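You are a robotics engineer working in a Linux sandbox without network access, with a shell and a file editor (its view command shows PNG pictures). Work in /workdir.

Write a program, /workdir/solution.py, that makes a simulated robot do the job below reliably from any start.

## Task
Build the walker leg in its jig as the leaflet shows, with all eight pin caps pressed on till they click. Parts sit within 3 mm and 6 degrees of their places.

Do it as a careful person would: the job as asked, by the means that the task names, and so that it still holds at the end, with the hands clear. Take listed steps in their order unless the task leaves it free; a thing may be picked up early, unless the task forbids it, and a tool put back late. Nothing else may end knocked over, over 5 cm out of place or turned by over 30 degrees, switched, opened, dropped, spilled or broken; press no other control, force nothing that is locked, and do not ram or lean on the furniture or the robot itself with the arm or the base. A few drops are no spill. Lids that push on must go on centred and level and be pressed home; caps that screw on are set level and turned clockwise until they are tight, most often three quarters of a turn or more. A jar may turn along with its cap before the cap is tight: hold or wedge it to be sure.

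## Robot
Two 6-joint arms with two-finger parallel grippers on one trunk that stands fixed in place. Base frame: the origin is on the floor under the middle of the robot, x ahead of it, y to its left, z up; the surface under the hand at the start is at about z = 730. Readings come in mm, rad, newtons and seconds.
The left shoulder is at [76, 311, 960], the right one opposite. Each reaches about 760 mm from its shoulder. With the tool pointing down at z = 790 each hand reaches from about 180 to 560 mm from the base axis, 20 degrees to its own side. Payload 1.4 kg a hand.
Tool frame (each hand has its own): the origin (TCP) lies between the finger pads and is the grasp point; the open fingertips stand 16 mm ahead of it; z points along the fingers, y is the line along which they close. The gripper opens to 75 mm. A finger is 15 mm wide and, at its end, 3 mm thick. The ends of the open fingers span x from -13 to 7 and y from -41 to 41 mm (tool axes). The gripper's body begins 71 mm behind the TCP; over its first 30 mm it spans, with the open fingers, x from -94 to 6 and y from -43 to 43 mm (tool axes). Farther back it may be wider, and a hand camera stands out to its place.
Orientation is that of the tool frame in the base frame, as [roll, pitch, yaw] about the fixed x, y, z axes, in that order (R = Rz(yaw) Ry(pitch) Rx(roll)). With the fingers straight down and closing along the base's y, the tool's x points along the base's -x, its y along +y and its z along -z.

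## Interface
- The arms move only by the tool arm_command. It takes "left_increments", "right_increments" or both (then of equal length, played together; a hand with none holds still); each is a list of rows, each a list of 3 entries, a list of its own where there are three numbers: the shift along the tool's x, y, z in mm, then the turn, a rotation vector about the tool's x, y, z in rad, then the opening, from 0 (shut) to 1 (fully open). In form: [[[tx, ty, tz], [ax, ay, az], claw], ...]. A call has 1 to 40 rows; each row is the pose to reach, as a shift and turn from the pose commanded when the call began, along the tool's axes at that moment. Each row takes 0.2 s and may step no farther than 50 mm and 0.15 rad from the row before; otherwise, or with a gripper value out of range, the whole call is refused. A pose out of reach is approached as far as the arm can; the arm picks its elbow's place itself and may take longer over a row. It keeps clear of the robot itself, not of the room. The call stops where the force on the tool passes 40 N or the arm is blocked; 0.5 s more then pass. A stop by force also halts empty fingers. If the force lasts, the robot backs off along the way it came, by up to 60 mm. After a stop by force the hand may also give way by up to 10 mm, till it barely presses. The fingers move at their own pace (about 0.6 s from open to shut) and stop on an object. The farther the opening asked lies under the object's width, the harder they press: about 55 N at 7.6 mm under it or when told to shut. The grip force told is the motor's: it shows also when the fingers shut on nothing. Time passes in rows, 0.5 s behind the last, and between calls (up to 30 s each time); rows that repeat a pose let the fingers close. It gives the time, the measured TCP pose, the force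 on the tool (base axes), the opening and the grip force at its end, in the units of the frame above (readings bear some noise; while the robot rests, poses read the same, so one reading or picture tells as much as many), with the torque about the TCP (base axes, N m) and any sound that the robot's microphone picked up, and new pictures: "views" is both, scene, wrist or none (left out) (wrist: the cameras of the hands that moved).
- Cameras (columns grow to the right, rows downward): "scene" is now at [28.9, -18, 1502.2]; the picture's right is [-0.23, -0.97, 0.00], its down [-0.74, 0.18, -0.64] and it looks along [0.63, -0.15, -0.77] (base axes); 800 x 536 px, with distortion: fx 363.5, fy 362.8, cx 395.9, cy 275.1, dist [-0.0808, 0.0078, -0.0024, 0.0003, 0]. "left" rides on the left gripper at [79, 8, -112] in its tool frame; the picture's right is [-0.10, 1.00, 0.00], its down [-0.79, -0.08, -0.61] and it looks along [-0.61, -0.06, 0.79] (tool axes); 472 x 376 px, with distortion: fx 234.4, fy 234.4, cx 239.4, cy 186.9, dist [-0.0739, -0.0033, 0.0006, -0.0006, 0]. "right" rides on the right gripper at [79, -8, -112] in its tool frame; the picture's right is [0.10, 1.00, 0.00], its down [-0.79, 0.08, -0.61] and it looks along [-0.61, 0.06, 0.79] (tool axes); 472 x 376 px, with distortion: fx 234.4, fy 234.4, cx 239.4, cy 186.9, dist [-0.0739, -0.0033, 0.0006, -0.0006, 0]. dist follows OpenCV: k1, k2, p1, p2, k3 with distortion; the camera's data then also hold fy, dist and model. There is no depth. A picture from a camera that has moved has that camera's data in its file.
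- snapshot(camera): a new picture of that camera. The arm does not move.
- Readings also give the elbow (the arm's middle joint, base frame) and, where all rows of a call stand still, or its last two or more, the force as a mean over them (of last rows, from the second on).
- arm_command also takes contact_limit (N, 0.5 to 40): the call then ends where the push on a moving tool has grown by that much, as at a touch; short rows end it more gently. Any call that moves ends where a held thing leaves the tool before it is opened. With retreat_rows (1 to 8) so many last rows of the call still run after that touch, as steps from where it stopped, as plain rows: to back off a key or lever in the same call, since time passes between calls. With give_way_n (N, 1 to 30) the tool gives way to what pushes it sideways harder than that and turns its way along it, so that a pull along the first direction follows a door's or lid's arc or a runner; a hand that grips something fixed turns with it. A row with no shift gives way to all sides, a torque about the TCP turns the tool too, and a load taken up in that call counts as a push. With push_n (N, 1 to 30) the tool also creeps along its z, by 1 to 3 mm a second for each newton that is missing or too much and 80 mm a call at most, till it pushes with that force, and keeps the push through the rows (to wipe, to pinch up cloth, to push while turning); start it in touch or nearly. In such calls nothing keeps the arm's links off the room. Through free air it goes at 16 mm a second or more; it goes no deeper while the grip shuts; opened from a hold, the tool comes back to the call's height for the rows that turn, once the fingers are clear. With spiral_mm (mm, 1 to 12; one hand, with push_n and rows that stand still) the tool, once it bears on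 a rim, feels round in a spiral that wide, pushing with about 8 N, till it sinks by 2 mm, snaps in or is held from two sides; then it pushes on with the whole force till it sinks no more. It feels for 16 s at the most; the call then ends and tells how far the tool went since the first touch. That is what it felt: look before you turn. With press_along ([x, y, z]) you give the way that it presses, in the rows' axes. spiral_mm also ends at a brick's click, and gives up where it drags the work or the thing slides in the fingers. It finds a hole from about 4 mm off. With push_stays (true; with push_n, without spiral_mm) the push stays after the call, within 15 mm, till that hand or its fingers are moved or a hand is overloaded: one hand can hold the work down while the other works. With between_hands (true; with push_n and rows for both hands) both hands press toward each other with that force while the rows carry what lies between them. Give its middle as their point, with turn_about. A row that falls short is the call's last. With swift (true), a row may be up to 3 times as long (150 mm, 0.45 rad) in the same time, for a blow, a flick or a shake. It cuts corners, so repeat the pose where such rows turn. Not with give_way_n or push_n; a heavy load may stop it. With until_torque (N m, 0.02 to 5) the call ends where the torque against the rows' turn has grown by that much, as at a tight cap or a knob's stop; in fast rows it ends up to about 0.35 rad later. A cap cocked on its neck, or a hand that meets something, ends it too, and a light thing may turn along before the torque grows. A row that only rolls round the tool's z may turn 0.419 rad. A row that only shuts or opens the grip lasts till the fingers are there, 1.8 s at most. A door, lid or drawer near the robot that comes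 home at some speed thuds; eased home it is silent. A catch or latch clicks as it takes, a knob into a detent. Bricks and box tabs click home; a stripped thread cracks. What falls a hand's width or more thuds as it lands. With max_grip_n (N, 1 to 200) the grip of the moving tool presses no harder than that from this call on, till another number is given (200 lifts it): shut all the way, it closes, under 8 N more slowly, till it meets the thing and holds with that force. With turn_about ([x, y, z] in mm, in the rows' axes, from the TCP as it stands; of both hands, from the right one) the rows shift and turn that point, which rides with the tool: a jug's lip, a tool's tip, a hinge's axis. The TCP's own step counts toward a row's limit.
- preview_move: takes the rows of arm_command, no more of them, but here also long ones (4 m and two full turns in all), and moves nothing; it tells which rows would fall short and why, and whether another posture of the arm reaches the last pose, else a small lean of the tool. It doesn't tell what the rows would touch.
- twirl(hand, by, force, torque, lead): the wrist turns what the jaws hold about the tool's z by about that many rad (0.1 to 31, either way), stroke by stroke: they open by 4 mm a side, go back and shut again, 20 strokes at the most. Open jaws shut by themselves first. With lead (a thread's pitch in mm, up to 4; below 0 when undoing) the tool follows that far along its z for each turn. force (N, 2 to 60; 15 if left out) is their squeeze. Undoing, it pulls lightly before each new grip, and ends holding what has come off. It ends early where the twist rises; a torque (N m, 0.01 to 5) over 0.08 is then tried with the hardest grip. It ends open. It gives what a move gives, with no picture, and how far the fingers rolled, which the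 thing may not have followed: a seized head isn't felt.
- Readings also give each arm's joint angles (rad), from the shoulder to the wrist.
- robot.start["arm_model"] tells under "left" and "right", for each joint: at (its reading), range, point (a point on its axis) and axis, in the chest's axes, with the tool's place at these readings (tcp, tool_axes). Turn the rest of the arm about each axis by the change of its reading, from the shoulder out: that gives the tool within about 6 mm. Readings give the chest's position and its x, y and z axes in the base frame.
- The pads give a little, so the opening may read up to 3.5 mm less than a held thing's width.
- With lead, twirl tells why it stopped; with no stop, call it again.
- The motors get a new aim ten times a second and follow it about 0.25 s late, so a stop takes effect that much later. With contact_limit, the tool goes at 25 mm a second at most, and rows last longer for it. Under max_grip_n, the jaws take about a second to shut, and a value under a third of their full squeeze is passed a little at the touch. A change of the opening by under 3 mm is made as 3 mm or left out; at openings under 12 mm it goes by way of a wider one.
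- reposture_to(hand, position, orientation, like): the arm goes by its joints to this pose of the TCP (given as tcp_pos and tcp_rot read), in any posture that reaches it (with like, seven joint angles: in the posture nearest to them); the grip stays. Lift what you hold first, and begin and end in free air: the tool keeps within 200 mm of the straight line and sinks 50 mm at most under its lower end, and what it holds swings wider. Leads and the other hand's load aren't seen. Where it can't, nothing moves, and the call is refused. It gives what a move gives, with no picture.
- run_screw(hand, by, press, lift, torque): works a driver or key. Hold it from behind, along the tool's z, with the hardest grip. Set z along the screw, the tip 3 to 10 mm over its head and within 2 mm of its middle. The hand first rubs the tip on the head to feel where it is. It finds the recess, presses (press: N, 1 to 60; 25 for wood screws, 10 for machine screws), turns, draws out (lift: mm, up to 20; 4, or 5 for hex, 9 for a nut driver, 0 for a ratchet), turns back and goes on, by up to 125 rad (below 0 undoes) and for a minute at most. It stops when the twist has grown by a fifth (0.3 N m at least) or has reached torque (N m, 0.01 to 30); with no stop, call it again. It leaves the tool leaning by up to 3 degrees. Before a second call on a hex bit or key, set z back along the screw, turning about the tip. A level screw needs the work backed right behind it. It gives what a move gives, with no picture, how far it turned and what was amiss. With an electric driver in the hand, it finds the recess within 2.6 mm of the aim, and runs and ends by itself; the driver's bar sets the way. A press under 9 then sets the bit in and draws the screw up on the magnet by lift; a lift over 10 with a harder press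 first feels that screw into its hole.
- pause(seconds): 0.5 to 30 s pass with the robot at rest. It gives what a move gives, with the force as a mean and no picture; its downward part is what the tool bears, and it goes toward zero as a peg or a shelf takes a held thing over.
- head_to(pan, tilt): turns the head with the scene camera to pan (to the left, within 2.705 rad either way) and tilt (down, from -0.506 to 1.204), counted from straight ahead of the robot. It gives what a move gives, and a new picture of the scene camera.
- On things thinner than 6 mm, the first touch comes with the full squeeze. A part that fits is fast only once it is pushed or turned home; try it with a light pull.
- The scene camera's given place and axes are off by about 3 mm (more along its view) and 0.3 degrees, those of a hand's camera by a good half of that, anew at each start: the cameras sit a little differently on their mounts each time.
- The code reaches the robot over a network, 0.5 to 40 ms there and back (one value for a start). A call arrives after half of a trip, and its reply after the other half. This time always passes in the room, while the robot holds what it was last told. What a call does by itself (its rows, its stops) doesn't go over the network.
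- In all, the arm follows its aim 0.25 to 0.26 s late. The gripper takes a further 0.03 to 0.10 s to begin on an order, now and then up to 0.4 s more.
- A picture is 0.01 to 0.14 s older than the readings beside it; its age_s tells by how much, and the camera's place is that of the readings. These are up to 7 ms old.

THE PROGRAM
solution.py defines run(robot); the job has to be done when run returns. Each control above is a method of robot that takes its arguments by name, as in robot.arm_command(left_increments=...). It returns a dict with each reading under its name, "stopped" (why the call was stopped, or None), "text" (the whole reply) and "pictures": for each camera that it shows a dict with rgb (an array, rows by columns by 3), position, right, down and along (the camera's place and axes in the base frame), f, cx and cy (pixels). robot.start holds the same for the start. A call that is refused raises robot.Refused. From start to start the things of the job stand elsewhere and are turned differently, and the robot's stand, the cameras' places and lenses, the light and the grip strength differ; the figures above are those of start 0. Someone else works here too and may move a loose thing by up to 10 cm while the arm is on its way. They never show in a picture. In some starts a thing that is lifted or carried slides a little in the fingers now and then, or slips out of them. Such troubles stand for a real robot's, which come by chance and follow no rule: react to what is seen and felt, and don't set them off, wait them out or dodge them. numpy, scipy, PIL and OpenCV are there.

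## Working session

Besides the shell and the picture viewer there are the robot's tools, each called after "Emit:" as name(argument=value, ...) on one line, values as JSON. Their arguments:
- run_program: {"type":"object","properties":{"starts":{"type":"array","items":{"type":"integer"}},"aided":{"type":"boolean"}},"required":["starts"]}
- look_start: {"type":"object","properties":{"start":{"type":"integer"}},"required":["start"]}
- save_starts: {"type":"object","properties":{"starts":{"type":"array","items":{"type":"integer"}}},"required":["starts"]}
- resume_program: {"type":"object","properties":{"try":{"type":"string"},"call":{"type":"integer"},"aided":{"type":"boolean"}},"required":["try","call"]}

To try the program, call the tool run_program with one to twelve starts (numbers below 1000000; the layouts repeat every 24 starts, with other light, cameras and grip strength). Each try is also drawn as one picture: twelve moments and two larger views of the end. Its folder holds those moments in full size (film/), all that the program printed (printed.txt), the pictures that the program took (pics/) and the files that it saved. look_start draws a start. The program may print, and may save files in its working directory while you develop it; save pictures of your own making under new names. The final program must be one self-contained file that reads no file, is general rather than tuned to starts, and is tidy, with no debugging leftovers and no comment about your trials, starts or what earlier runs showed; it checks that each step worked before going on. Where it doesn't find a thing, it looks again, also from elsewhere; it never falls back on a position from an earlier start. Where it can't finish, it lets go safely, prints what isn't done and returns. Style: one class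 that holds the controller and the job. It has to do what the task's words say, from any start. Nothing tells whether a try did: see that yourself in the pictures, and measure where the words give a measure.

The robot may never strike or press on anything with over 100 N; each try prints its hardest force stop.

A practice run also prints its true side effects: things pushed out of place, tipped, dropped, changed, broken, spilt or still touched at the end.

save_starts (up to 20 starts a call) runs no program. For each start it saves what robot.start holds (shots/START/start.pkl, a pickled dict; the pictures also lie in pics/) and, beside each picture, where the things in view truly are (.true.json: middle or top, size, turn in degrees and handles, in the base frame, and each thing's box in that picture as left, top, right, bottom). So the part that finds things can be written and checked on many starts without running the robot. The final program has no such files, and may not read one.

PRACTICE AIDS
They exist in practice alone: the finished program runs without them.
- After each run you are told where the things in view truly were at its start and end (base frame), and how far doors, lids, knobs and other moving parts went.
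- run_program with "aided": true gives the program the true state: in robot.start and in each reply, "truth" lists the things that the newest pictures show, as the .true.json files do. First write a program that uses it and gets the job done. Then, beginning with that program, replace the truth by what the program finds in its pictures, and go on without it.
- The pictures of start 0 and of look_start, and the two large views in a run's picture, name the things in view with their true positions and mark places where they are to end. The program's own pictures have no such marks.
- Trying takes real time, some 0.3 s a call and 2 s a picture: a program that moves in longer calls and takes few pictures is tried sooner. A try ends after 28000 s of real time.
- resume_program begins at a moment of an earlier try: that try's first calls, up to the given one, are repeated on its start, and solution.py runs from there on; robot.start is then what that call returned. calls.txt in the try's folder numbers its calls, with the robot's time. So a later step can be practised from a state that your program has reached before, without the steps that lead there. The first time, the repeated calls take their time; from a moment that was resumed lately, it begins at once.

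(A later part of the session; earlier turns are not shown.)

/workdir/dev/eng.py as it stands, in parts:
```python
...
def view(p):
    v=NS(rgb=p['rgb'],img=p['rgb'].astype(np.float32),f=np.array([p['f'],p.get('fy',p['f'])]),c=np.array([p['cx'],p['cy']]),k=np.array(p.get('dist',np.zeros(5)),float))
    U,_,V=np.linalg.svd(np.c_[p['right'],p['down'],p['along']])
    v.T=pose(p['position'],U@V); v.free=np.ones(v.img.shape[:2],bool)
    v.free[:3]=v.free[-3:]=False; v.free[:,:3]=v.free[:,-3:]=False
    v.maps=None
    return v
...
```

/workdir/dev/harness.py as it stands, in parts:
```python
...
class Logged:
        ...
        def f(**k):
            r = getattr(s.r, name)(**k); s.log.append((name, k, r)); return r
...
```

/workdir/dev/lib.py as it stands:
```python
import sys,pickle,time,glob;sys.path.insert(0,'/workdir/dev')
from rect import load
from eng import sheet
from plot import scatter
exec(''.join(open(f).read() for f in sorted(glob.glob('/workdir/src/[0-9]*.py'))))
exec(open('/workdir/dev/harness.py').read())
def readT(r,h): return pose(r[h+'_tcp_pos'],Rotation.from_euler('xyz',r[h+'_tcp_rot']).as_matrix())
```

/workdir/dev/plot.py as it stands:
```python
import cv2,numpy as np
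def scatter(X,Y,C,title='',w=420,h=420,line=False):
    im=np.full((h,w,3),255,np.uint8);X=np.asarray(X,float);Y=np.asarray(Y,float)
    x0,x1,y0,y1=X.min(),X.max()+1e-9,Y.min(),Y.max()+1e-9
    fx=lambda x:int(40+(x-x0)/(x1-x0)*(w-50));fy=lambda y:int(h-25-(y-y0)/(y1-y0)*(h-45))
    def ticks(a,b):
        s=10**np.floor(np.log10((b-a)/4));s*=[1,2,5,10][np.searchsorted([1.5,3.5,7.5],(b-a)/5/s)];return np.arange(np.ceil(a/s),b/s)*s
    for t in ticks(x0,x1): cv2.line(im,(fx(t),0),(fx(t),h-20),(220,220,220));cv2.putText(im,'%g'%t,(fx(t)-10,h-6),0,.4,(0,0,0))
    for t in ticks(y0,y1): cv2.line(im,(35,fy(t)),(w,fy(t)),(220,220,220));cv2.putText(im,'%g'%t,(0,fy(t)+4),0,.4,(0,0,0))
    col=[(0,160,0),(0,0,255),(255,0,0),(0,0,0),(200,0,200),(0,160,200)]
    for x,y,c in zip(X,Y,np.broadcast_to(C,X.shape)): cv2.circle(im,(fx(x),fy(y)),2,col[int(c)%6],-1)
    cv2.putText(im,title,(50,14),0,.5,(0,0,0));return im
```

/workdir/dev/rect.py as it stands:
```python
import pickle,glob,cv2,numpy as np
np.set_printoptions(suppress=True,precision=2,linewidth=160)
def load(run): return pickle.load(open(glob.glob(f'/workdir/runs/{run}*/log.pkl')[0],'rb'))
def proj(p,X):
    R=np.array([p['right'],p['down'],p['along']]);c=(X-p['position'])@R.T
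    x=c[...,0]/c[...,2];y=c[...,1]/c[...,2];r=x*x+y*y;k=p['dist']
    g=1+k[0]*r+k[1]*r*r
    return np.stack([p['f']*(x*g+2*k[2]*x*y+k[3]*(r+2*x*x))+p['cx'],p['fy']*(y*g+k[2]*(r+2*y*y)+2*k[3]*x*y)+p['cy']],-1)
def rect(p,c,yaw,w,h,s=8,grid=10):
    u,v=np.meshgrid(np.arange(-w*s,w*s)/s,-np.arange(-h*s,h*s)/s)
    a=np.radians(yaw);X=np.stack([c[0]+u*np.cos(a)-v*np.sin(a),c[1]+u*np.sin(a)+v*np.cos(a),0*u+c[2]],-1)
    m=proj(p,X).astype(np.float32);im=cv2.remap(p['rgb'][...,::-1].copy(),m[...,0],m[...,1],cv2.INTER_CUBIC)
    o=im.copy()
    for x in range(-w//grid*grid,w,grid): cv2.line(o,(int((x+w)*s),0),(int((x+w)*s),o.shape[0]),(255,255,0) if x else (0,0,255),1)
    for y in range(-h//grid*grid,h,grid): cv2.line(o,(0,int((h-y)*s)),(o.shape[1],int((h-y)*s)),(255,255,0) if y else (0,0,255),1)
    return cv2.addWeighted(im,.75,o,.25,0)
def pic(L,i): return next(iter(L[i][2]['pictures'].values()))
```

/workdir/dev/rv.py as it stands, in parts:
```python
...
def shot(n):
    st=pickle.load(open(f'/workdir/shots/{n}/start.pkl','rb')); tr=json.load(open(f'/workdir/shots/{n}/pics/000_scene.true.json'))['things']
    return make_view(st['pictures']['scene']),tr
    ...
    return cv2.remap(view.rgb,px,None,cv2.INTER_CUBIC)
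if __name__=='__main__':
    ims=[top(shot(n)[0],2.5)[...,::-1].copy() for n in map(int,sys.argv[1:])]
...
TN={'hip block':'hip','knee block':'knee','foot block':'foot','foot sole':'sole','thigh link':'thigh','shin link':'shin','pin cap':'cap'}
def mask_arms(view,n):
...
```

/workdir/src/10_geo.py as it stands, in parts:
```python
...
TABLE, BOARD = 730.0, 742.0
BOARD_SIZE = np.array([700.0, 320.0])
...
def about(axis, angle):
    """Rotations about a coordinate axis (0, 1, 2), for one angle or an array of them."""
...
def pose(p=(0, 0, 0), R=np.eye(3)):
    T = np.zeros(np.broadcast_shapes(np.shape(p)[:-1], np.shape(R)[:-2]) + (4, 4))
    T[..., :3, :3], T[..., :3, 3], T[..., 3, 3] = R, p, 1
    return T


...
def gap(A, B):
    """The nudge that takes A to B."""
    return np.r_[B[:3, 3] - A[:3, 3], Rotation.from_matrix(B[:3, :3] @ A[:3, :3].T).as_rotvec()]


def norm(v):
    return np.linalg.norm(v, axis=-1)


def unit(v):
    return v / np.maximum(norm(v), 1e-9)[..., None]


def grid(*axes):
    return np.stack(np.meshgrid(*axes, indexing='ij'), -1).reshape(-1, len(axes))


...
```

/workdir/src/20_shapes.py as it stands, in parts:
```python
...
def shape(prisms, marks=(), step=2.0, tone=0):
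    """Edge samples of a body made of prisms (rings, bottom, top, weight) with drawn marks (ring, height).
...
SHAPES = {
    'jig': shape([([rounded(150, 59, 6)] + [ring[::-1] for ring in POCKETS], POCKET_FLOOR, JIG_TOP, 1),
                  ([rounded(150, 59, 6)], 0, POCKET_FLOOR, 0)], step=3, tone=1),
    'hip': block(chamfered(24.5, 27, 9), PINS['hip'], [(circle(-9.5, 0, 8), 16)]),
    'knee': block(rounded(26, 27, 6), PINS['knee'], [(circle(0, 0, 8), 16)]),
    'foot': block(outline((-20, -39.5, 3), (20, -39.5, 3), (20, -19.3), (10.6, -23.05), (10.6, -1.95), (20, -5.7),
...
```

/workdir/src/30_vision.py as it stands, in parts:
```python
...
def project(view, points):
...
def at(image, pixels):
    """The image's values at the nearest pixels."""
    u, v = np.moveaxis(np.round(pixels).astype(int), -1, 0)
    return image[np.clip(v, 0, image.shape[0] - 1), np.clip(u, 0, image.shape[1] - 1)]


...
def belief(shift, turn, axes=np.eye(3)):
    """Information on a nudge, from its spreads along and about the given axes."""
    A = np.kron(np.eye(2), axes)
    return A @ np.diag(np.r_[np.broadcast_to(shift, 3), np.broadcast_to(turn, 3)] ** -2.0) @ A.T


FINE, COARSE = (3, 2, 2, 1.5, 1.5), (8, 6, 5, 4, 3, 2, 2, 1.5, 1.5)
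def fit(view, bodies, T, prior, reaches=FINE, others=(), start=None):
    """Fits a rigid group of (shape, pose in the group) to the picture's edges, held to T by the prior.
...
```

```bash
cd /workdir; cat > src/45_survey.py <<'EOF'


# ---------------------------------------------------------------- finding things on the table

CELL = 2.0
CELLS = grid(np.arange(150, 860, CELL), np.arange(-750, 750, CELL)).reshape(-1, 750, 2)
HUES = {'knee': (0.36, 0.17), 'foot': (0.08, 0.14), 'thigh': (-0.38, 0.17), 'shin': (np.pi, 0.4)}
FOOTPRINTS = {'hip': (42, 42), 'knee': (42, 42), 'foot': (54, 30), 'sole': (70, 10), 'thigh': (76, 9), 'shin': (90, 9)}


def tints(rgb):
    """Brightness, greenness and warmth of colours, on a logarithmic scale."""
    return np.log(np.float32(rgb) + 8) @ np.float32([(1 / 3, -0.5, 1), (1 / 3, 1, 0), (1 / 3, -0.5, -1)])


def ramp(value, low, high):
    return np.clip((value - low) / (high - low), 0, 1)


def likeness(tint, name):
    """How well tints agree with the colour of a kind of part."""
    vivid = norm(tint[..., 1:])
    if name not in HUES:
        return ramp(vivid, 0.45, 0.25)
    hue, spread = HUES[name]
    off = np.angle((tint[..., 2] + 1j * tint[..., 1]) * np.exp(-1j * hue))
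    return ramp(vivid, 0.3, 0.7) * np.exp(-0.5 * (off / spread) ** 2)


def from_above(view, z):
    """The picture's tints over the table's cells at a height, and which cells it shows."""
    points = np.dstack([CELLS, np.full(CELLS.shape[:2], z)])
    pixels = np.float32(project(view, points))
    shown = at(view.free, pixels) & (unit(points - view.T[:3, 3]) @ view.T[:3, 2] > 0.58)
    return tints(cv2.remap(view.rgb, pixels, None, cv2.INTER_LINEAR)), shown


def covered(T, size):
    """The cells under a rectangle about a pose."""
    return (np.abs((CELLS - T[:2, 3]) @ T[:2, :2]) < np.divide(size, 2)).all(-1)


def stencil(size, yaw):
    reach = np.ceil(norm(np.array(size)) / 2 / CELL) * CELL
    line = np.arange(-reach, reach + 1, CELL)
    p = grid(line, line).reshape(len(line), -1, 2) @ about(2, yaw)[:2, :2]
    return np.float32(ramp(np.divide(size, 2) - np.abs(p), -CELL / 2, CELL / 2).prod(-1))


def best_rectangle(weights, size, z):
    """The pose of the rectangle that covers the most weight, and the mean weight under it."""
    def best(yaws):
        sums = [cv2.filter2D(np.float32(weights), -1, stencil(size, yaw), borderType=cv2.BORDER_CONSTANT) for yaw in yaws]
        k = np.argmax([s.max() for s in sums])
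        return yaws[k], sums[k]

    yaw, sums = best(best(np.arange(0, np.pi, np.pi / 18))[0] + np.linspace(-0.1, 0.1, 17))
    return pose((*CELLS[sums > sums.max() - 0.5].mean(0), z), about(2, yaw)), sums.max() * CELL ** 2 / np.prod(size)


def greenness(tint):
    return ramp(tint[..., 1], 0.07, 0.14) * (np.abs(tint[..., 2]) < 0.4)


def find_board(view):
    tint, shown = from_above(view, BOARD)
    board, share = best_rectangle((greenness(tint) - 0.3) * shown, BOARD_SIZE, BOARD)
    return board if share > 0.15 else None


def find_jig(view, board, built):
    """The jig's pose as the head camera shows it, or None."""
    tint, shown = from_above(view, BOARD + 10)
    weights = np.where(covered(board, BOARD_SIZE) & shown, 0.6 - greenness(tint), 0)
    T, share = best_rectangle(weights, (300, 118), BOARD)
    prior = belief((5, 5, 0.3), (0.002, 0.002, 0.03))
    found = max((fit(view, built, T @ pose(R=about(2, yaw)), prior, (3, 3) + FINE) for yaw in (0, np.pi)), key=lambda f: f.score)
    return pose((*found.T[:2, 3], BOARD), about(2, yaw_of(found.T))) if share > 0.25 and found.score > 0.2 else None


def yaw_of(T):
    return np.arctan2(T[1, 0], T[0, 0])


def hints(view, allowed, names):
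    """Places where a picture suggests parts of these kinds, the likeliest first."""
    tint, shown = from_above(view, BOARD + 7)
    smooth = cv2.medianBlur(np.uint8(np.clip(tint * [40, 200, 100] + [0, 128, 128], 0, 255)), 51)
    lighter, greener, _ = np.moveaxis(tint - (smooth - np.float32([0, 128, 128])) / np.float32([40, 200, 100]), -1, 0)
    standing_out = {'hip': np.maximum(ramp(lighter, 0.03, 0.2), 0.5 * ramp(-lighter, 0.05, 0.2) * (greener > -0.06)),
                    'sole': np.maximum(ramp(-lighter, 0.1, 0.4), ramp(-greener, 0.05, 0.13) * ramp(lighter, 0.25, 0.05))}
    found = []
    for name in names:
        if name == 'cap':
            light = cv2.GaussianBlur(tint[..., 0], (0, 0), 1.3)
            ring = np.sort([np.roll(light, np.round(7.5 * about(2, a)[:2, 0]).astype(int), (0, 1)) for a in np.arange(12) * np.pi / 6], 0)
            score = (np.minimum(ring[1] - light, 0.7) * 1.4 + 0.1 * (ring[6] - light)) * likeness(cv2.blur(tint, (5, 5)), name)
        else:
            match, size = np.float32(likeness(tint, name) * standing_out.get(name, 1) * shown), FOOTPRINTS[name]
            score = np.full(match.shape, -1.0)
            for yaw in np.arange(0, np.pi, np.pi / (4 if size[1] > 20 else 14)):
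                core, near, far = (stencil(np.add(size, grow), yaw) for grow in (0, 26, 44))
                core, near, far = ((cv2.filter2D(match, -1, k), k.sum()) for k in (core, near, far))
                score = np.maximum(score, core[0] / core[1] - 1.5 * (far[0] - near[0]) / (far[1] - near[1]))
        score = score * (allowed & shown)
        for _ in range(16 if name == 'cap' else 5):
            i = np.unravel_index(score.argmax(), score.shape)
            if score[i] > 0.13:
                found.append(Record(name=name, xy=CELLS[i], score=score[i]))
            score[norm(CELLS - CELLS[i]) < (13 if name == 'cap' else 30)] = 0
    return sorted(found, key=lambda hint: -hint.score)
EOF
cat > dev/t_survey.py <<'EOF'
exec(open('/workdir/dev/rv.py').read().replace("__name__=='__main__'","0"))
for n in map(int,sys.argv[1:]):
    v,tr=shot(n); mask_arms(v,n); t0=time.time(); B=find_board(v); t1=time.time()
    j=[t for t in tr if t['name']=='leg jig'][0]; Jt=pose([*j['centre'][:2],742],about(2,np.radians(j['yaw'])))
    J=find_jig(v,B,[(SHAPES['jig'],np.eye(4))]); t2=time.time()
    H=hints(v,covered(B,BOARD_SIZE+200)&~covered(Jt,(312,130)),list(TN.values())); t3=time.time()
    out=[]
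    for name in TN.values():
        P=np.array([t['centre'] for t in tr if TN.get(t['name'])==name]).reshape(-1,3); vis=at(v.free,project(v,P)) if len(P) else []
        hs=[h for h in H if h.name==name]; ok=[len(P) and norm(P[:,:2]-h.xy).min()<(10 if name=='cap' else 22) for h in hs]
        miss=sum(s and not any(norm(p[:2]-h.xy)<(10 if name=='cap' else 22) for h in hs) for p,s in zip(P,vis))
        out.append(name[:2]+':'+''.join(('%d' if o else '(%d)')%min(9,h.score*10) for h,o in zip(hs,ok))+' MISS'*miss)
    print(n,(B[:2,3]-Jt[:2,3]).round(),'%.0f'%np.degrees(yaw_of(B)),None if J is None else gap(Jt,J)[[0,1,5]]*[1,1,57.3],' '.join(out))
print(t1-t0,t2-t1,t3-t2)
EOF
python3 dev/t_survey.py $(seq 0 31)
```

```text
0 [39.  6.] 90 [3.61 2.89 0.22] hi:4(4)(4)(3)(3) kn:9(6)(2)(2)(1) fo:73(3)(1) so:9(8)(8)(8)(7) th:99(6)(6)(5) sh:99(6)(6)(5) ca:(9)(9)999999(9)9(9)(5)(4)(3)(3)(3)Traceback (most recent call last):
  File "/workdir/dev/t_survey.py", line 5, in <module>
    J=find_jig(v,B,[(SHAPES['jig'],np.eye(4))]); t2=time.time()
  File "<string>", line 714, in find_jig
  File "<string>", line 680, in covered
TypeError: 'NoneType' object is not subscriptable
```

```bash
cd /workdir; python3 - <<'EOF'
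s=open('dev/t_survey.py').read()
s=s.replace("    j=[t for","    if B is None: print(n,'no board',v.free.mean()); continue\n    j=[t for")
s=s.replace("    print(n,(B","    im=top(v,2.)[...,::-1].copy(); cv2.putText(im,str(n),(4,18),0,.6,(0,255,255),2)\n    for h in H: cv2.putText(im,h.name[0]+'%d'%min(9,h.score*10),(int((620-h.xy[1])/2),int((820-h.xy[0])/2)),0,.35,(255,0,255),1)\n    ims.append(im[20:,60:-60])\n    print(n,(B").replace("for n in map","ims=[]\nfor n in map")
s+="ims=ims[:9]+[ims[0]*0]*(-len(ims[:9])%3);cv2.imwrite('/tmp/m.png',np.vstack([np.hstack(ims[i:i+3]) for i in range(0,len(ims),3)]))\n"
open('dev/t_survey.py','w').write(s)
EOF
python3 dev/t_survey.py 0 11 2 16 19 21 3 6 12 1
```

```text
0 [39.  6.] 90 [3.61 2.89 0.22] hi:4(4)(4)(3)(3) kn:9(6)(2)(2)(1) fo:73(3)(1) so:9(8)(8)(8)(7) th:99(6)(6)(5) sh:99(6)(6)(5) ca:(9)(9)999999(9)9(9)(5)(4)(3)(3)(3)
11 [42.  0.] 90 [ 3.3   0.44 -0.33] hi:6(5)(5)(4)(4) kn:8(6)(3)(2)(2) fo:73(3)(2) so:(8)(7)(7)7(7) th:99(6)(6)(5) sh:98(6)(6)(5) ca:9(9)(9)9(9)(9)(7)(7)(6)(6)(4)(3)(3)(3)(3)(3) MISS
2 [44.  8.] 90 [ 6.64  4.5  -0.24] hi:(4)(4)(3)(3)(3) kn: fo:(2) so:(7)7(7)(7)(7) th:9(5)(5)(1)(1) sh:7(4)(4)(3)(3) ca:9(9)99(9)999(9)(8)(7)(7)(7)(5)(4)(4) MISS
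16 [42.  3.] 90 [ 1.44  3.4  -0.  ] hi:(5)(5)(4)(4)(4) kn:(1) fo:7(3)(2)(1) so:(8)(7)(7)(7)6 th:9(6)(5)(3)2 sh:9(6)(5)(2)(2) ca:99(9)9(9)(6)6(6)5(5)(4)(4)(2)(2)(2)(2)
19 [42.  4.] 90 [ 3.43 -0.18  0.16] hi:(5)(4)(4)(3)(3) kn:7(4)(2)(1) fo:7(2) so:(8)(8)(7)(7)(6) th:9(5)(5)(1)(1) sh:9(6)(6)(3)(3) ca:99999(9)(9)9(9)6(4)(4)(3)(3)(3)(2)
21 [36.  8.] 89 [-1.66  1.89  0.  ] hi:(4)(4)(3)(3)(3) kn: fo: so:9(8)(7)(7)(7) th:9(5)(5)(1)(1) sh:99(6)(6)(6) ca:(9)99999(9)8(8)(6)(5)(5)(3)(3)(3)(3) MISS
3 [90. 11.] 89 [-0.25  2.55  0.12] hi:(6)(6)(4)(4)(4) kn:(1) fo:8(4)(3)(1) so:9(7)(7)(7)(6) th:9(5)(5)(2)(2) sh:9(6)(6)(6)6 ca:99(9)(9)(9)99(9)(9)(8)(5)(5)(4)(4)(4)(4) MISS MISS
6 no board 0.5280153917910447
12 [40.  0.] 90 [0.91 1.03 0.47] hi:(6)(5)(4)(4)(4) kn: fo:(2)(1)(1) so:(9)(8)(8)(8)(8) MISS th:99(6)(5)(5) sh:96(5)(3)(2) ca:99(9)(9)(8)7(6)(5)(5)(5)(4)(4)(4)(3)(2)(2)
1 no board 0.5413059701492537
0.5196695327758789 -2.4103171825408936 1.8642244338989258
```

View /tmp/m.png

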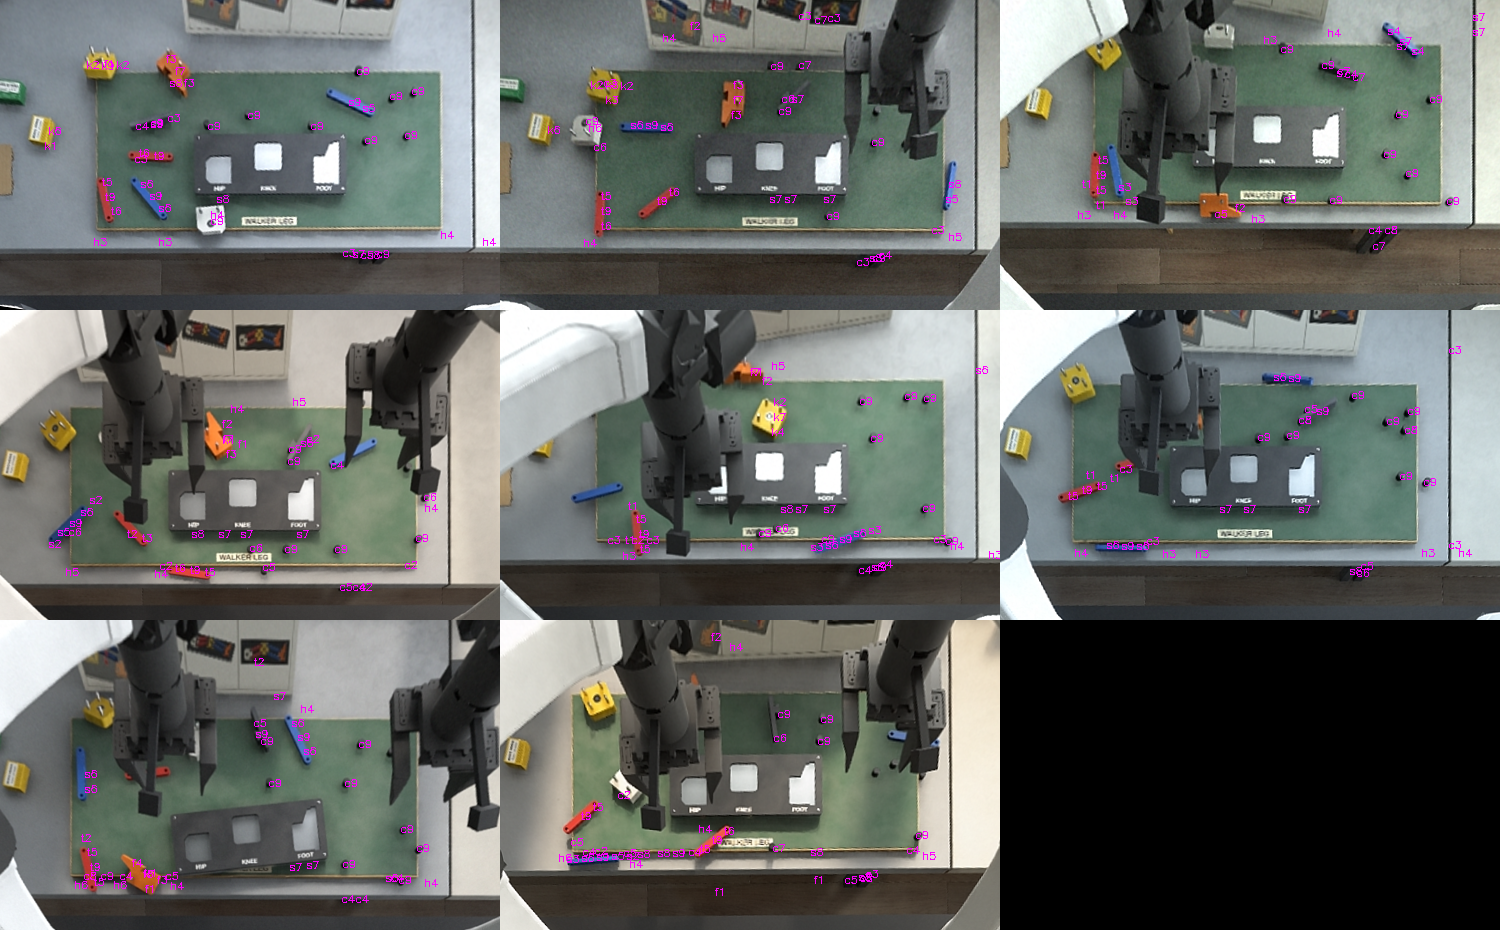

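```bash
cd /workdir; cat > /tmp/a.py <<'EOF'
exec(open('/workdir/dev/lib.py').read())
for run in ('012_start5','010_start1','011_start5','009_start1','006_start22'):
    A=load(run)
    for i,e in enumerate(A[1:],1):
        if 'leant' in e[2]['text']: print(run,i,e[2]['left_tcp_pos'],e[2]['left_joint angles'],A[i-1][2]['left_tcp_pos'],e[2]['right_tcp_pos'],[l for l in e[2]['text'].split('\n') if 'leant' in l or 'reach' in l])
A=load('006_start22'); ims=[]
for i in range(66,73):
    for c,p in A[i][2].get('pictures',{}).items():
        if c!='scene': ims.append(cv2.resize((255*(p['rgb'][40:220,146:326,::-1]/255.)**.55).astype(np.uint8),None,fx=2.2,fy=2.2,interpolation=cv2.INTER_CUBIC))
print(len(ims)); ims=(ims+[ims[0]*0]*8)[:8]; cv2.imwrite('/tmp/m.png',np.vstack([np.hstack(ims[:4]),np.hstack(ims[4:])]))
EOF
python3 /tmp/a.py
```

```text
012_start5 142 [566.0, -107.4, 908.9] [0.731, 1.379, 0.0, 1.367, -1.524, 1.543, -2.044] [650.5, -37.2, 948.1] [252.3, -473.1, 976.7] ['left hand out of reach, approached as far as the arm can: row 20 (row 20: joint 4, 6 at its end (1 is at the shoulder); short by 5.0 mm and 0.052 rad)', 'the left forearm leant on something, up to 24 N']
7
```

View /tmp/m.png

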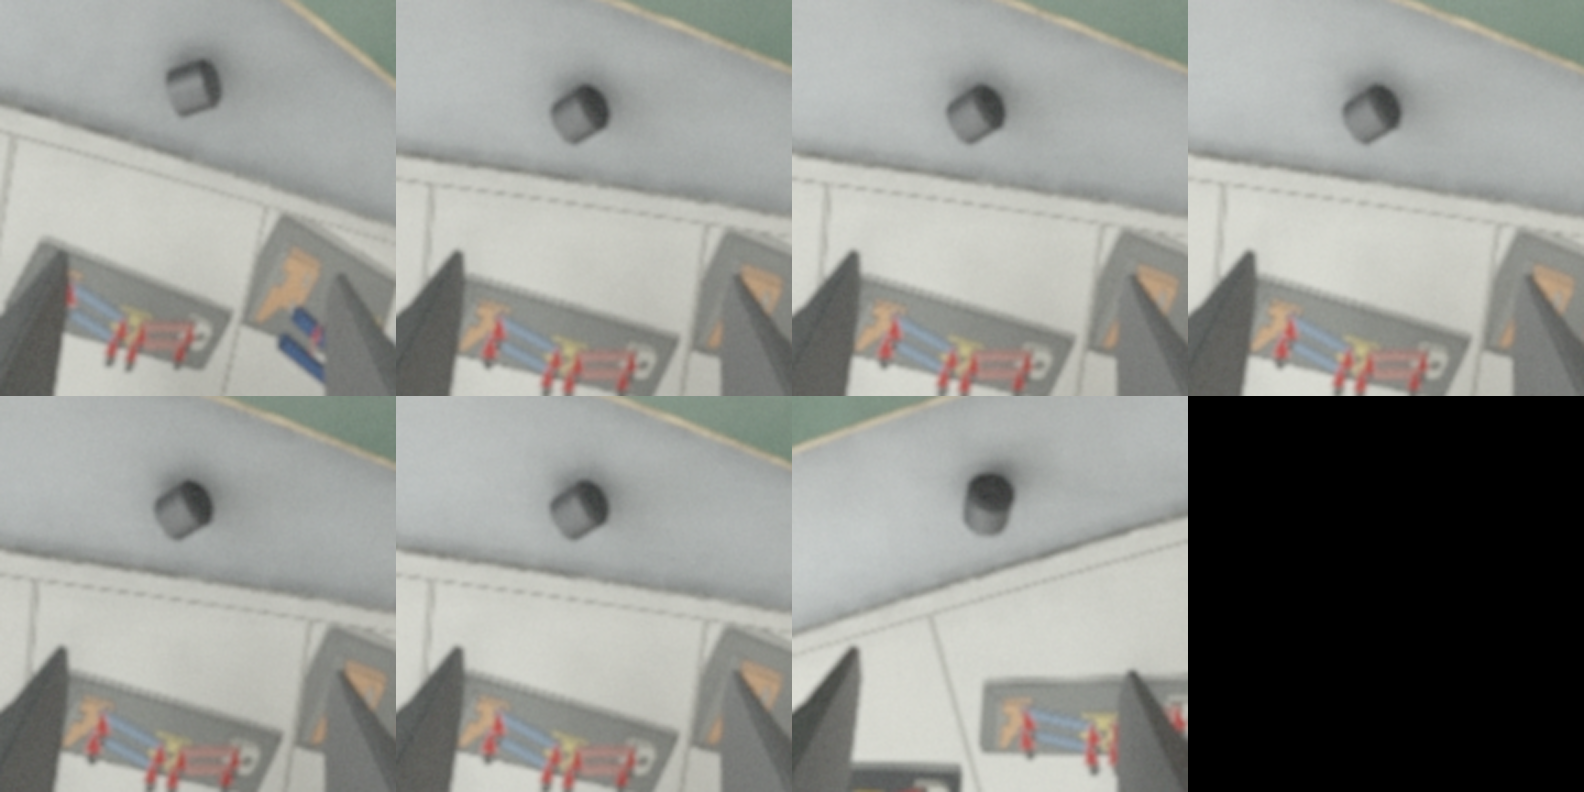

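```bash
cd /workdir && ls && wc -l src/*.py dev/*.py && cat src/10_geo.py src/20_shapes.py
```

```text
build.sh
crop.py
dev
mont.py
pics
runs
shots
show_truth.py
solution.py
src
start0
tab.py
   205 src/10_geo.py
    92 src/20_shapes.py
   185 src/30_vision.py
   158 src/40_plan.py
   111 src/45_survey.py
    17 src/55_entry.py
   132 src/60_arms.py
    69 src/70_seeing.py
    92 src/80_planning.py
    71 src/90_steps.py
   101 dev/act0.py
    84 dev/base.py
    55 dev/bund.py
     9 dev/calls.py
   129 dev/ctl0.py
    17 dev/e1.py
    36 dev/e2.py
    32 dev/e3.py
    31 dev/e4.py
    32 dev/e5.py
   168 dev/eng.py
    23 dev/fr.py
    21 dev/harness.py
    41 dev/kin.py
    27 dev/kin2.py
    12 dev/kin3.py
     7 dev/lib.py
     4 dev/m.py
    90 dev/mock.py
    92 dev/plan0.py
    12 dev/plot.py
    17 dev/rect.py
    21 dev/rv.py
    32 dev/shapes.py
    20 dev/sheet.py
    12 dev/stiff.py
    41 dev/t_plan.py
    20 dev/t_survey.py
    21 dev/x1.py
    44 dev/x2.py
    25 dev/x3.py
  2408 total
"""Builds the walker leg in its jig: blocks, sole, links and pin caps, in the leaflet's order.

Lengths are in mm, angles in rad. Poses are 4 x 4 matrices in the base frame unless said otherwise.
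"""
from types import SimpleNamespace as Record

import cv2
import numpy as np
from scipy.spatial.transform import Rotation

X, Y, Z = np.eye(3)
TABLE, BOARD = 730.0, 742.0
BOARD_SIZE = np.array([700.0, 320.0])


# ---------------------------------------------------------------- rigid motions

def rot(v):
    return cv2.Rodrigues(np.asarray(v, float))[0]


def about(axis, angle):
    """Rotations about a coordinate axis (0, 1, 2), for one angle or an array of them."""
    R = np.zeros(np.shape(angle) + (3, 3))
    i, j = (axis + 1) % 3, (axis + 2) % 3
    R[..., axis, axis] = 1
    R[..., i, i] = R[..., j, j] = np.cos(angle)
    R[..., j, i] = np.sin(angle)
    R[..., i, j] = -R[..., j, i]
    return R


def pose(p=(0, 0, 0), R=np.eye(3)):
    T = np.zeros(np.broadcast_shapes(np.shape(p)[:-1], np.shape(R)[:-2]) + (4, 4))
    T[..., :3, :3], T[..., :3, 3], T[..., 3, 3] = R, p, 1
    return T


def inv(T):
    R = np.swapaxes(T[..., :3, :3], -1, -2)
    return pose(-(R @ T[..., :3, 3:])[..., 0], R)


def apply(T, points):
    """Points (n x 3) moved by one pose or by each of many."""
    return np.asarray(points, float) @ np.swapaxes(T[..., :3, :3], -1, -2) + T[..., None, :3, 3]


def shifted(T, d):
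    return pose(T[..., :3, 3] + d, T[..., :3, :3])


def nudged(T, d):
    """T shifted by d[:3] and turned about its own origin by d[3:], both in the outer axes."""
    return pose(T[:3, 3] + d[:3], rot(d[3:]) @ T[:3, :3])


def gap(A, B):
    """The nudge that takes A to B."""
    return np.r_[B[:3, 3] - A[:3, 3], Rotation.from_matrix(B[:3, :3] @ A[:3, :3].T).as_rotvec()]


def norm(v):
    return np.linalg.norm(v, axis=-1)


def unit(v):
    return v / np.maximum(norm(v), 1e-9)[..., None]


def grid(*axes):
    return np.stack(np.meshgrid(*axes, indexing='ij'), -1).reshape(-1, len(axes))


# ---------------------------------------------------------------- the arm

LIMITS = np.array([[-2.583, -1.535, 0.4, -1.535, 0.035, -2.059], [3.019, 2.059, 2.95, 1.535, 3.106, 2.059]])
WRIST = np.array([-44, 0, -166.3])
UPPER_ARM, FOREARM = 264.0, np.hypot(245, 60)
STICTION = np.array([2.3, 9.0, 7.0, 6.0, 4.5, 3.5]) * 1e-3
STIFFNESS = np.array([80, 80, 80, 11, 12, 12.0])
SHOULDER_PLAY = 2.5e-3
OPEN = 75.0


def shoulder(side):
    return np.array([60, 300 * side, 960.0])


def chain(side, q):
    """The tool's pose for six joint angles, and a point on each joint's axis and that axis."""
    q = np.moveaxis(q, -1, 0)
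    steps = (((0, 0, 0), 2, -side, q[0]), ((20, 0, 0), 1, 1, q[1]), ((0, 0, UPPER_ARM), 1, 1, q[2] - np.pi / 2),
             ((245, 0, 60), 1, 1, q[3]), ((74, 0, 0), 2, side, q[4] - np.pi / 2), ((0, 0, 0), 0, -side, q[5]))
    p, R, points, axes = shoulder(side), np.eye(3), [], []
    for offset, axis, sense, angle in steps:
        p = p + R @ np.array(offset, float)
        R = R @ about(axis, sense * angle)
        points.append(p)
        axes.append(sense * R[..., axis])
    R = R @ about(1, np.pi / 2)
    return pose(p - R @ WRIST, R), points, axes


def forward(side, q):
    return chain(side, q)[0]


def inverse(side, T):
    """Joint angles for tool poses; where a pose is too far, those of the stretched arm."""
    w = T[..., :3, 3] + T[..., :3, :3] @ WRIST - shoulder(side)
    heading = np.arctan2(w[..., 1], w[..., 0])
    R = about(2, -heading) @ T[..., :3, :3]
    swing, dip = np.arcsin(np.clip(R[..., 1, 2], -1, 1)), np.arctan2(-R[..., 2, 2], R[..., 0, 2])
    x = np.swapaxes(about(1, dip) @ about(2, swing), -1, -2) @ R[..., :1]
    out, up = norm(w[..., :2]) - 20 - 74 * np.cos(dip), w[..., 2] + 74 * np.sin(dip)
    d = np.clip(np.hypot(out, up), 20, UPPER_ARM + FOREARM - 0.01)
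    lift = np.arctan2(out, up) - np.arccos((UPPER_ARM ** 2 + d * d - FOREARM ** 2) / (2 * UPPER_ARM * d))
    bend = np.arccos((d * d - UPPER_ARM ** 2 - FOREARM ** 2) / (2 * UPPER_ARM * FOREARM)) + np.arctan2(60, 245)
    return np.stack([-side * heading, lift, bend, dip - lift - bend + np.pi / 2, np.pi / 2 + side * swing,
                     -side * np.arctan2(x[..., 1, 0], -x[..., 2, 0])], -1)


def gravity(side, q):
    """Rough torque of the arm's weight on each joint, in tens of N m."""
    T, points, axes = chain(side, q)
    centres = [(points[j] + points[j + 1]) / 2 for j in (1, 2, 3)] + [points[4] + 75 * T[:3, 2]]
    loads = list(zip(centres, (13.7, 9.8, 4.4, 9.8), (1, 2, 3, 5)))
    return np.array([sum(w * (a[1] * (c - p)[0] - a[0] * (c - p)[1]) for c, w, last in loads if j <= last)
                     for j, (p, a) in enumerate(zip(points, axes))]) / 1e4


def leverage(side, q, point):
    """The joints' torques, in N m, for each newton that the tool exerts at a point."""
    _, points, axes = chain(side, q)
    return np.cross(axes, point - np.array(points)) / 1000


def reach_margin(q):
    return np.minimum(q - LIMITS[0], LIMITS[1] - q).min(-1)


def slant(side, T):
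    """A nudge for each mm of height over T that keeps all joints turning one way, so that their friction stays the same."""
    ways = np.c_[np.tile(Z, (27, 1)), 1.2e-3 * grid(*[(-1, 0, 1)] * 3)]
    rates = inverse(side, np.array([nudged(T, 10 * way) for way in ways])) - inverse(side, T)
    return ways[(np.abs(rates) / STICTION).min(1).argmax()]


def tool_turn(heading, pitch=0.0, roll=0.0):
    """Fingers down, the camera on the side opposite the heading; pitch leans the fingers toward the heading."""
    return about(2, heading) @ about(1, -np.asarray(pitch)) @ about(0, roll) @ np.diag([-1.0, 1.0, -1.0])


def trunk_gap(T):
    """Rough room between the hand and the bar that carries the arms."""
    p = apply(T, [(0, 0, 0), (87, 0, -121), (-44, 0, -110), (-94, 0, -70), WRIST])
    return (np.hypot(np.maximum(p[..., 0] - 150, 0), p[..., 2] - 850) - [63, 35, 89, 66, 60]).min(-1)


# What is estimated of each arm: joint offsets, joint sag under weight, the stand, the camera's mount,
# and a rest of error at the tool that holds only near the present posture.
OFFSET, SAG, STAND, MOUNT, REST = slice(0, 6), slice(6, 12), slice(12, 18), slice(18, 24), slice(24, 30)
ERROR_MEAN = np.r_[np.zeros(6), np.radians([0, 0.4, 0.7, 2, 4, 0]), np.zeros(18)]
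ERROR_SPREAD = np.r_[np.radians([1.5, 1.5, 1.5, 3, 3, 3, 1e-3, 0.3, 0.4, 1.2, 2, 1e-3]), 7, 7, 5, np.radians([0.7] * 3),
                     [1.3] * 3, np.radians([0.2] * 3), [0.45] * 3, np.radians([0.12] * 3)]


def stand(side, error):
    return nudged(pose(shoulder(side)), error[STAND]) @ pose(-shoulder(side))


def true_tool(side, q, error, load):
    return nudged(stand(side, error) @ forward(side, q + error[OFFSET] + error[SAG] * load), error[REST])


def joints_for(side, T, error, load=0.0):
    """The joint readings at which the tool truly stands at T."""
    T = pose(T[..., :3, 3] - error[REST][:3], rot(-error[REST][3:]) @ T[..., :3, :3])
    return inverse(side, inv(stand(side, error)) @ T) - error[OFFSET] - error[SAG] * load


# A finger's outline in the tool's x and z, and how thick it is along z.
FINGER = np.array([(7, -71), (7, 16), (-4.5, 16), (-27, -11), (-53, -35), (-75, -48), (-92, -53), (-94, -71)], float)


def thickness(z):
    return np.interp(z, [-71, -60, -9, 6, 16], [28, 27, 6.5, 3.3, 2])


def along(line, step):
    """Points along a polyline, at most a step apart."""
    return np.vstack([np.linspace(a, b, int(norm(b - a) / step) + 2) for a, b in zip(line, line[1:])])


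def fingers(width, outline):
    x, z = outline.T
    return np.vstack([np.c_[x, side * (width / 2 + share * thickness(z)), z] for side in (-1, 1) for share in (0, 1)])


FINGER_END = along(np.array([(7, -20), (7, 16), (-4.5, 16), (-27, -11)]), 4)
FINGER_ROOT = np.vstack([along(np.array([(7, -35), (7, -71)]), 18), along(FINGER[3:], 18)[1:]])
HAND_BODY = np.vstack([grid([-94, -69, -44, -19, 6], [-48, -24, 0, 24, 48], [-71]),
                       grid([74], [-20, 0, 20], [-116]), grid([89], [-20, 0, 20], [-106]),
                       grid([101], [-20, 0, 20], [-122]), grid([30, 55], [0], [-116])])


# ---------------------------------------------------------------- shapes

def circle(x, y, r, n=24):
    a = np.arange(n) * 2 * np.pi / n
    return np.c_[x + 1.004 * r * np.cos(a), y + 1.004 * r * np.sin(a)]


def outline(*corners):
    """A polygon; a corner given with a third number is rounded with that radius."""
    points = []
    for i, corner in enumerate(corners):
        p = np.array(corner[:2], float)
        if len(corner) == 2:
            points.append(p)
            continue
        a, b = unit(corners[i - 1][:2] - p), unit(corners[(i + 1) % len(corners)][:2] - p)
        points += [p + corner[2] * (a * (1 - np.sin(t)) + b * (1 - np.cos(t))) for t in np.linspace(0, np.pi / 2, 6)]
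    return np.array(points)


def rounded(x, y, r):
    return outline((-x, -y, r), (x, -y, r), (x, y, r), (-x, y, r))


def chamfered(x, y, c):
    return outline((c - x, -y), (x, -y), (x, y), (c - x, y), (-x, y - c), (-x, c - y))


def shape(prisms, marks=(), step=2.0, tone=0):
    """Edge samples of a body made of prisms (rings, bottom, top, weight) with drawn marks (ring, height).

    The first ring of a prism is its outside, the others are holes. With tone, the top is known to be
    darker than the floors of the holes and brighter than the walls.
    """
    rows = []

    def edge(a, b, left, right, sharp, weight, tones=(0, 0)):
        length = norm(b - a)
        n = max(1, int(length / step + 0.37))
        rows.extend(np.r_[a + u * (b - a), (b - a) / length, left, right, sharp, weight * min(1, length / n / step), tones]
                    for u in (np.arange(n) + 0.5) / n)

    for rings, bottom, top, weight in prisms:
        for hole, ring in enumerate(rings if weight else ()):
            ends = np.roll(ring, -1, 0)
            normals = np.cross(np.c_[unit(ends - ring), np.zeros(len(ring))], Z)
            for a, b, n, before in zip(ring, ends, normals, np.roll(normals, 1, 0)):
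                edge(np.r_[a, top], np.r_[b, top], n, Z, True, weight, (-tone, tone * (hole > 0)))
                edge(np.r_[a, bottom], np.r_[b, bottom], n, -Z, True, weight, (tone, 0))
                edge(np.r_[a, bottom], np.r_[a, top], n, before, n @ before < 0.85, weight)
    for ring, z in marks:
        for a, b in zip(ring, np.roll(ring, -1, 0)):
            edge(np.r_[a, z], np.r_[b, z], Z, Z, True, 1)
    A = np.array(rows)
    walls = [(np.vstack(rings), np.vstack([np.roll(r, -1, 0) for r in rings]), bottom, top) for rings, bottom, top, _ in prisms]
    corners = [np.vstack([np.c_[rings[0], np.full(len(rings[0]), z)] for z in (bottom, top)]) for rings, bottom, top, _ in prisms]
    return Record(points=A[:, :3], tangents=A[:, 3:6], left=A[:, 6:9], right=A[:, 9:12], sharp=A[:, 12] > 0,
                  weights=A[:, 13], tones=A[:, 14:], walls=walls, corners=corners, hull=np.vstack(corners))


def block(ring, pins, marks=()):
    return shape([([ring], 0, 16, 1)] + [([circle(x, y, 3, 16)], 16, 30.7, 0.4) for x, y in pins], marks)


def link(span):
    a = np.linspace(-np.pi / 2, np.pi / 2, 11)
    end = np.c_[span / 2 + 7 * np.cos(a), 7 * np.sin(a)]
    return shape([([np.vstack([end, -end])] + [circle(x, 0, 3.5, 16)[::-1] for x in (-span / 2, span / 2)], 0, 8, 1)])


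# The leg as the leaflet shows it, in the jig's frame.
POCKET_FLOOR, JIG_TOP, BLOCK_TOP, LINK_TOP, PIN_TOP = 13.0, 18.0, 29.0, 37.0, 45.0
SEATS = {'hip': (-102.5, -11), 'knee': (-4, 15), 'foot': (106, 1.5), 'sole': (126, 2)}
PINS = {'hip': [(13.5, -17), (13.5, 17)], 'knee': [(-15, -17), (-15, 17), (15, -17), (15, 17)],
        'foot': [(-9, -29.5), (-9, 4.5)]}
FOOT_POCKET = outline((85.5, -38.5, 3), (125.7, -38.5), (125.7, -40.9), (135.9, -40.9), (135.9, 44.9), (125.7, 44.9),
                      (125.7, 41.5), (118.7, 41.5), (108.1, 16.5), (85.5, 16.5, 3))
POCKETS = [chamfered(25, 27.5, 9.3) + SEATS['hip'], rounded(26.5, 27.5, 6.7) + SEATS['knee'], FOOT_POCKET]
SHAPES = {
    'jig': shape([([rounded(150, 59, 6)] + [ring[::-1] for ring in POCKETS], POCKET_FLOOR, JIG_TOP, 1),
                  ([rounded(150, 59, 6)], 0, POCKET_FLOOR, 0)], step=3, tone=1),
    'hip': block(chamfered(24.5, 27, 9), PINS['hip'], [(circle(-9.5, 0, 8), 16)]),
    'knee': block(rounded(26, 27, 6), PINS['knee'], [(circle(0, 0, 8), 16)]),
    'foot': block(outline((-20, -39.5, 3), (20, -39.5, 3), (20, -19.3), (10.6, -23.05), (10.6, -1.95), (20, -5.7),
                          (20, 39.5), (13, 39.5), (2.3, 14.5), (-20, 14.5, 3)), PINS['foot']),
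    'sole': shape([([outline((0.4, -42), (9, -42, 2), (9, 42, 2), (0.4, 42), (0.4, -7), (-9, -3), (-9, -23), (0.4, -19))], 0, 16, 1)]),
    'thigh': link(np.hypot(70, 26)),
    'shin': link(np.hypot(86, 26)),
    'cap': shape([([circle(0, 0, 7)], 0, 11.5, 1)], step=1.0),
}
```

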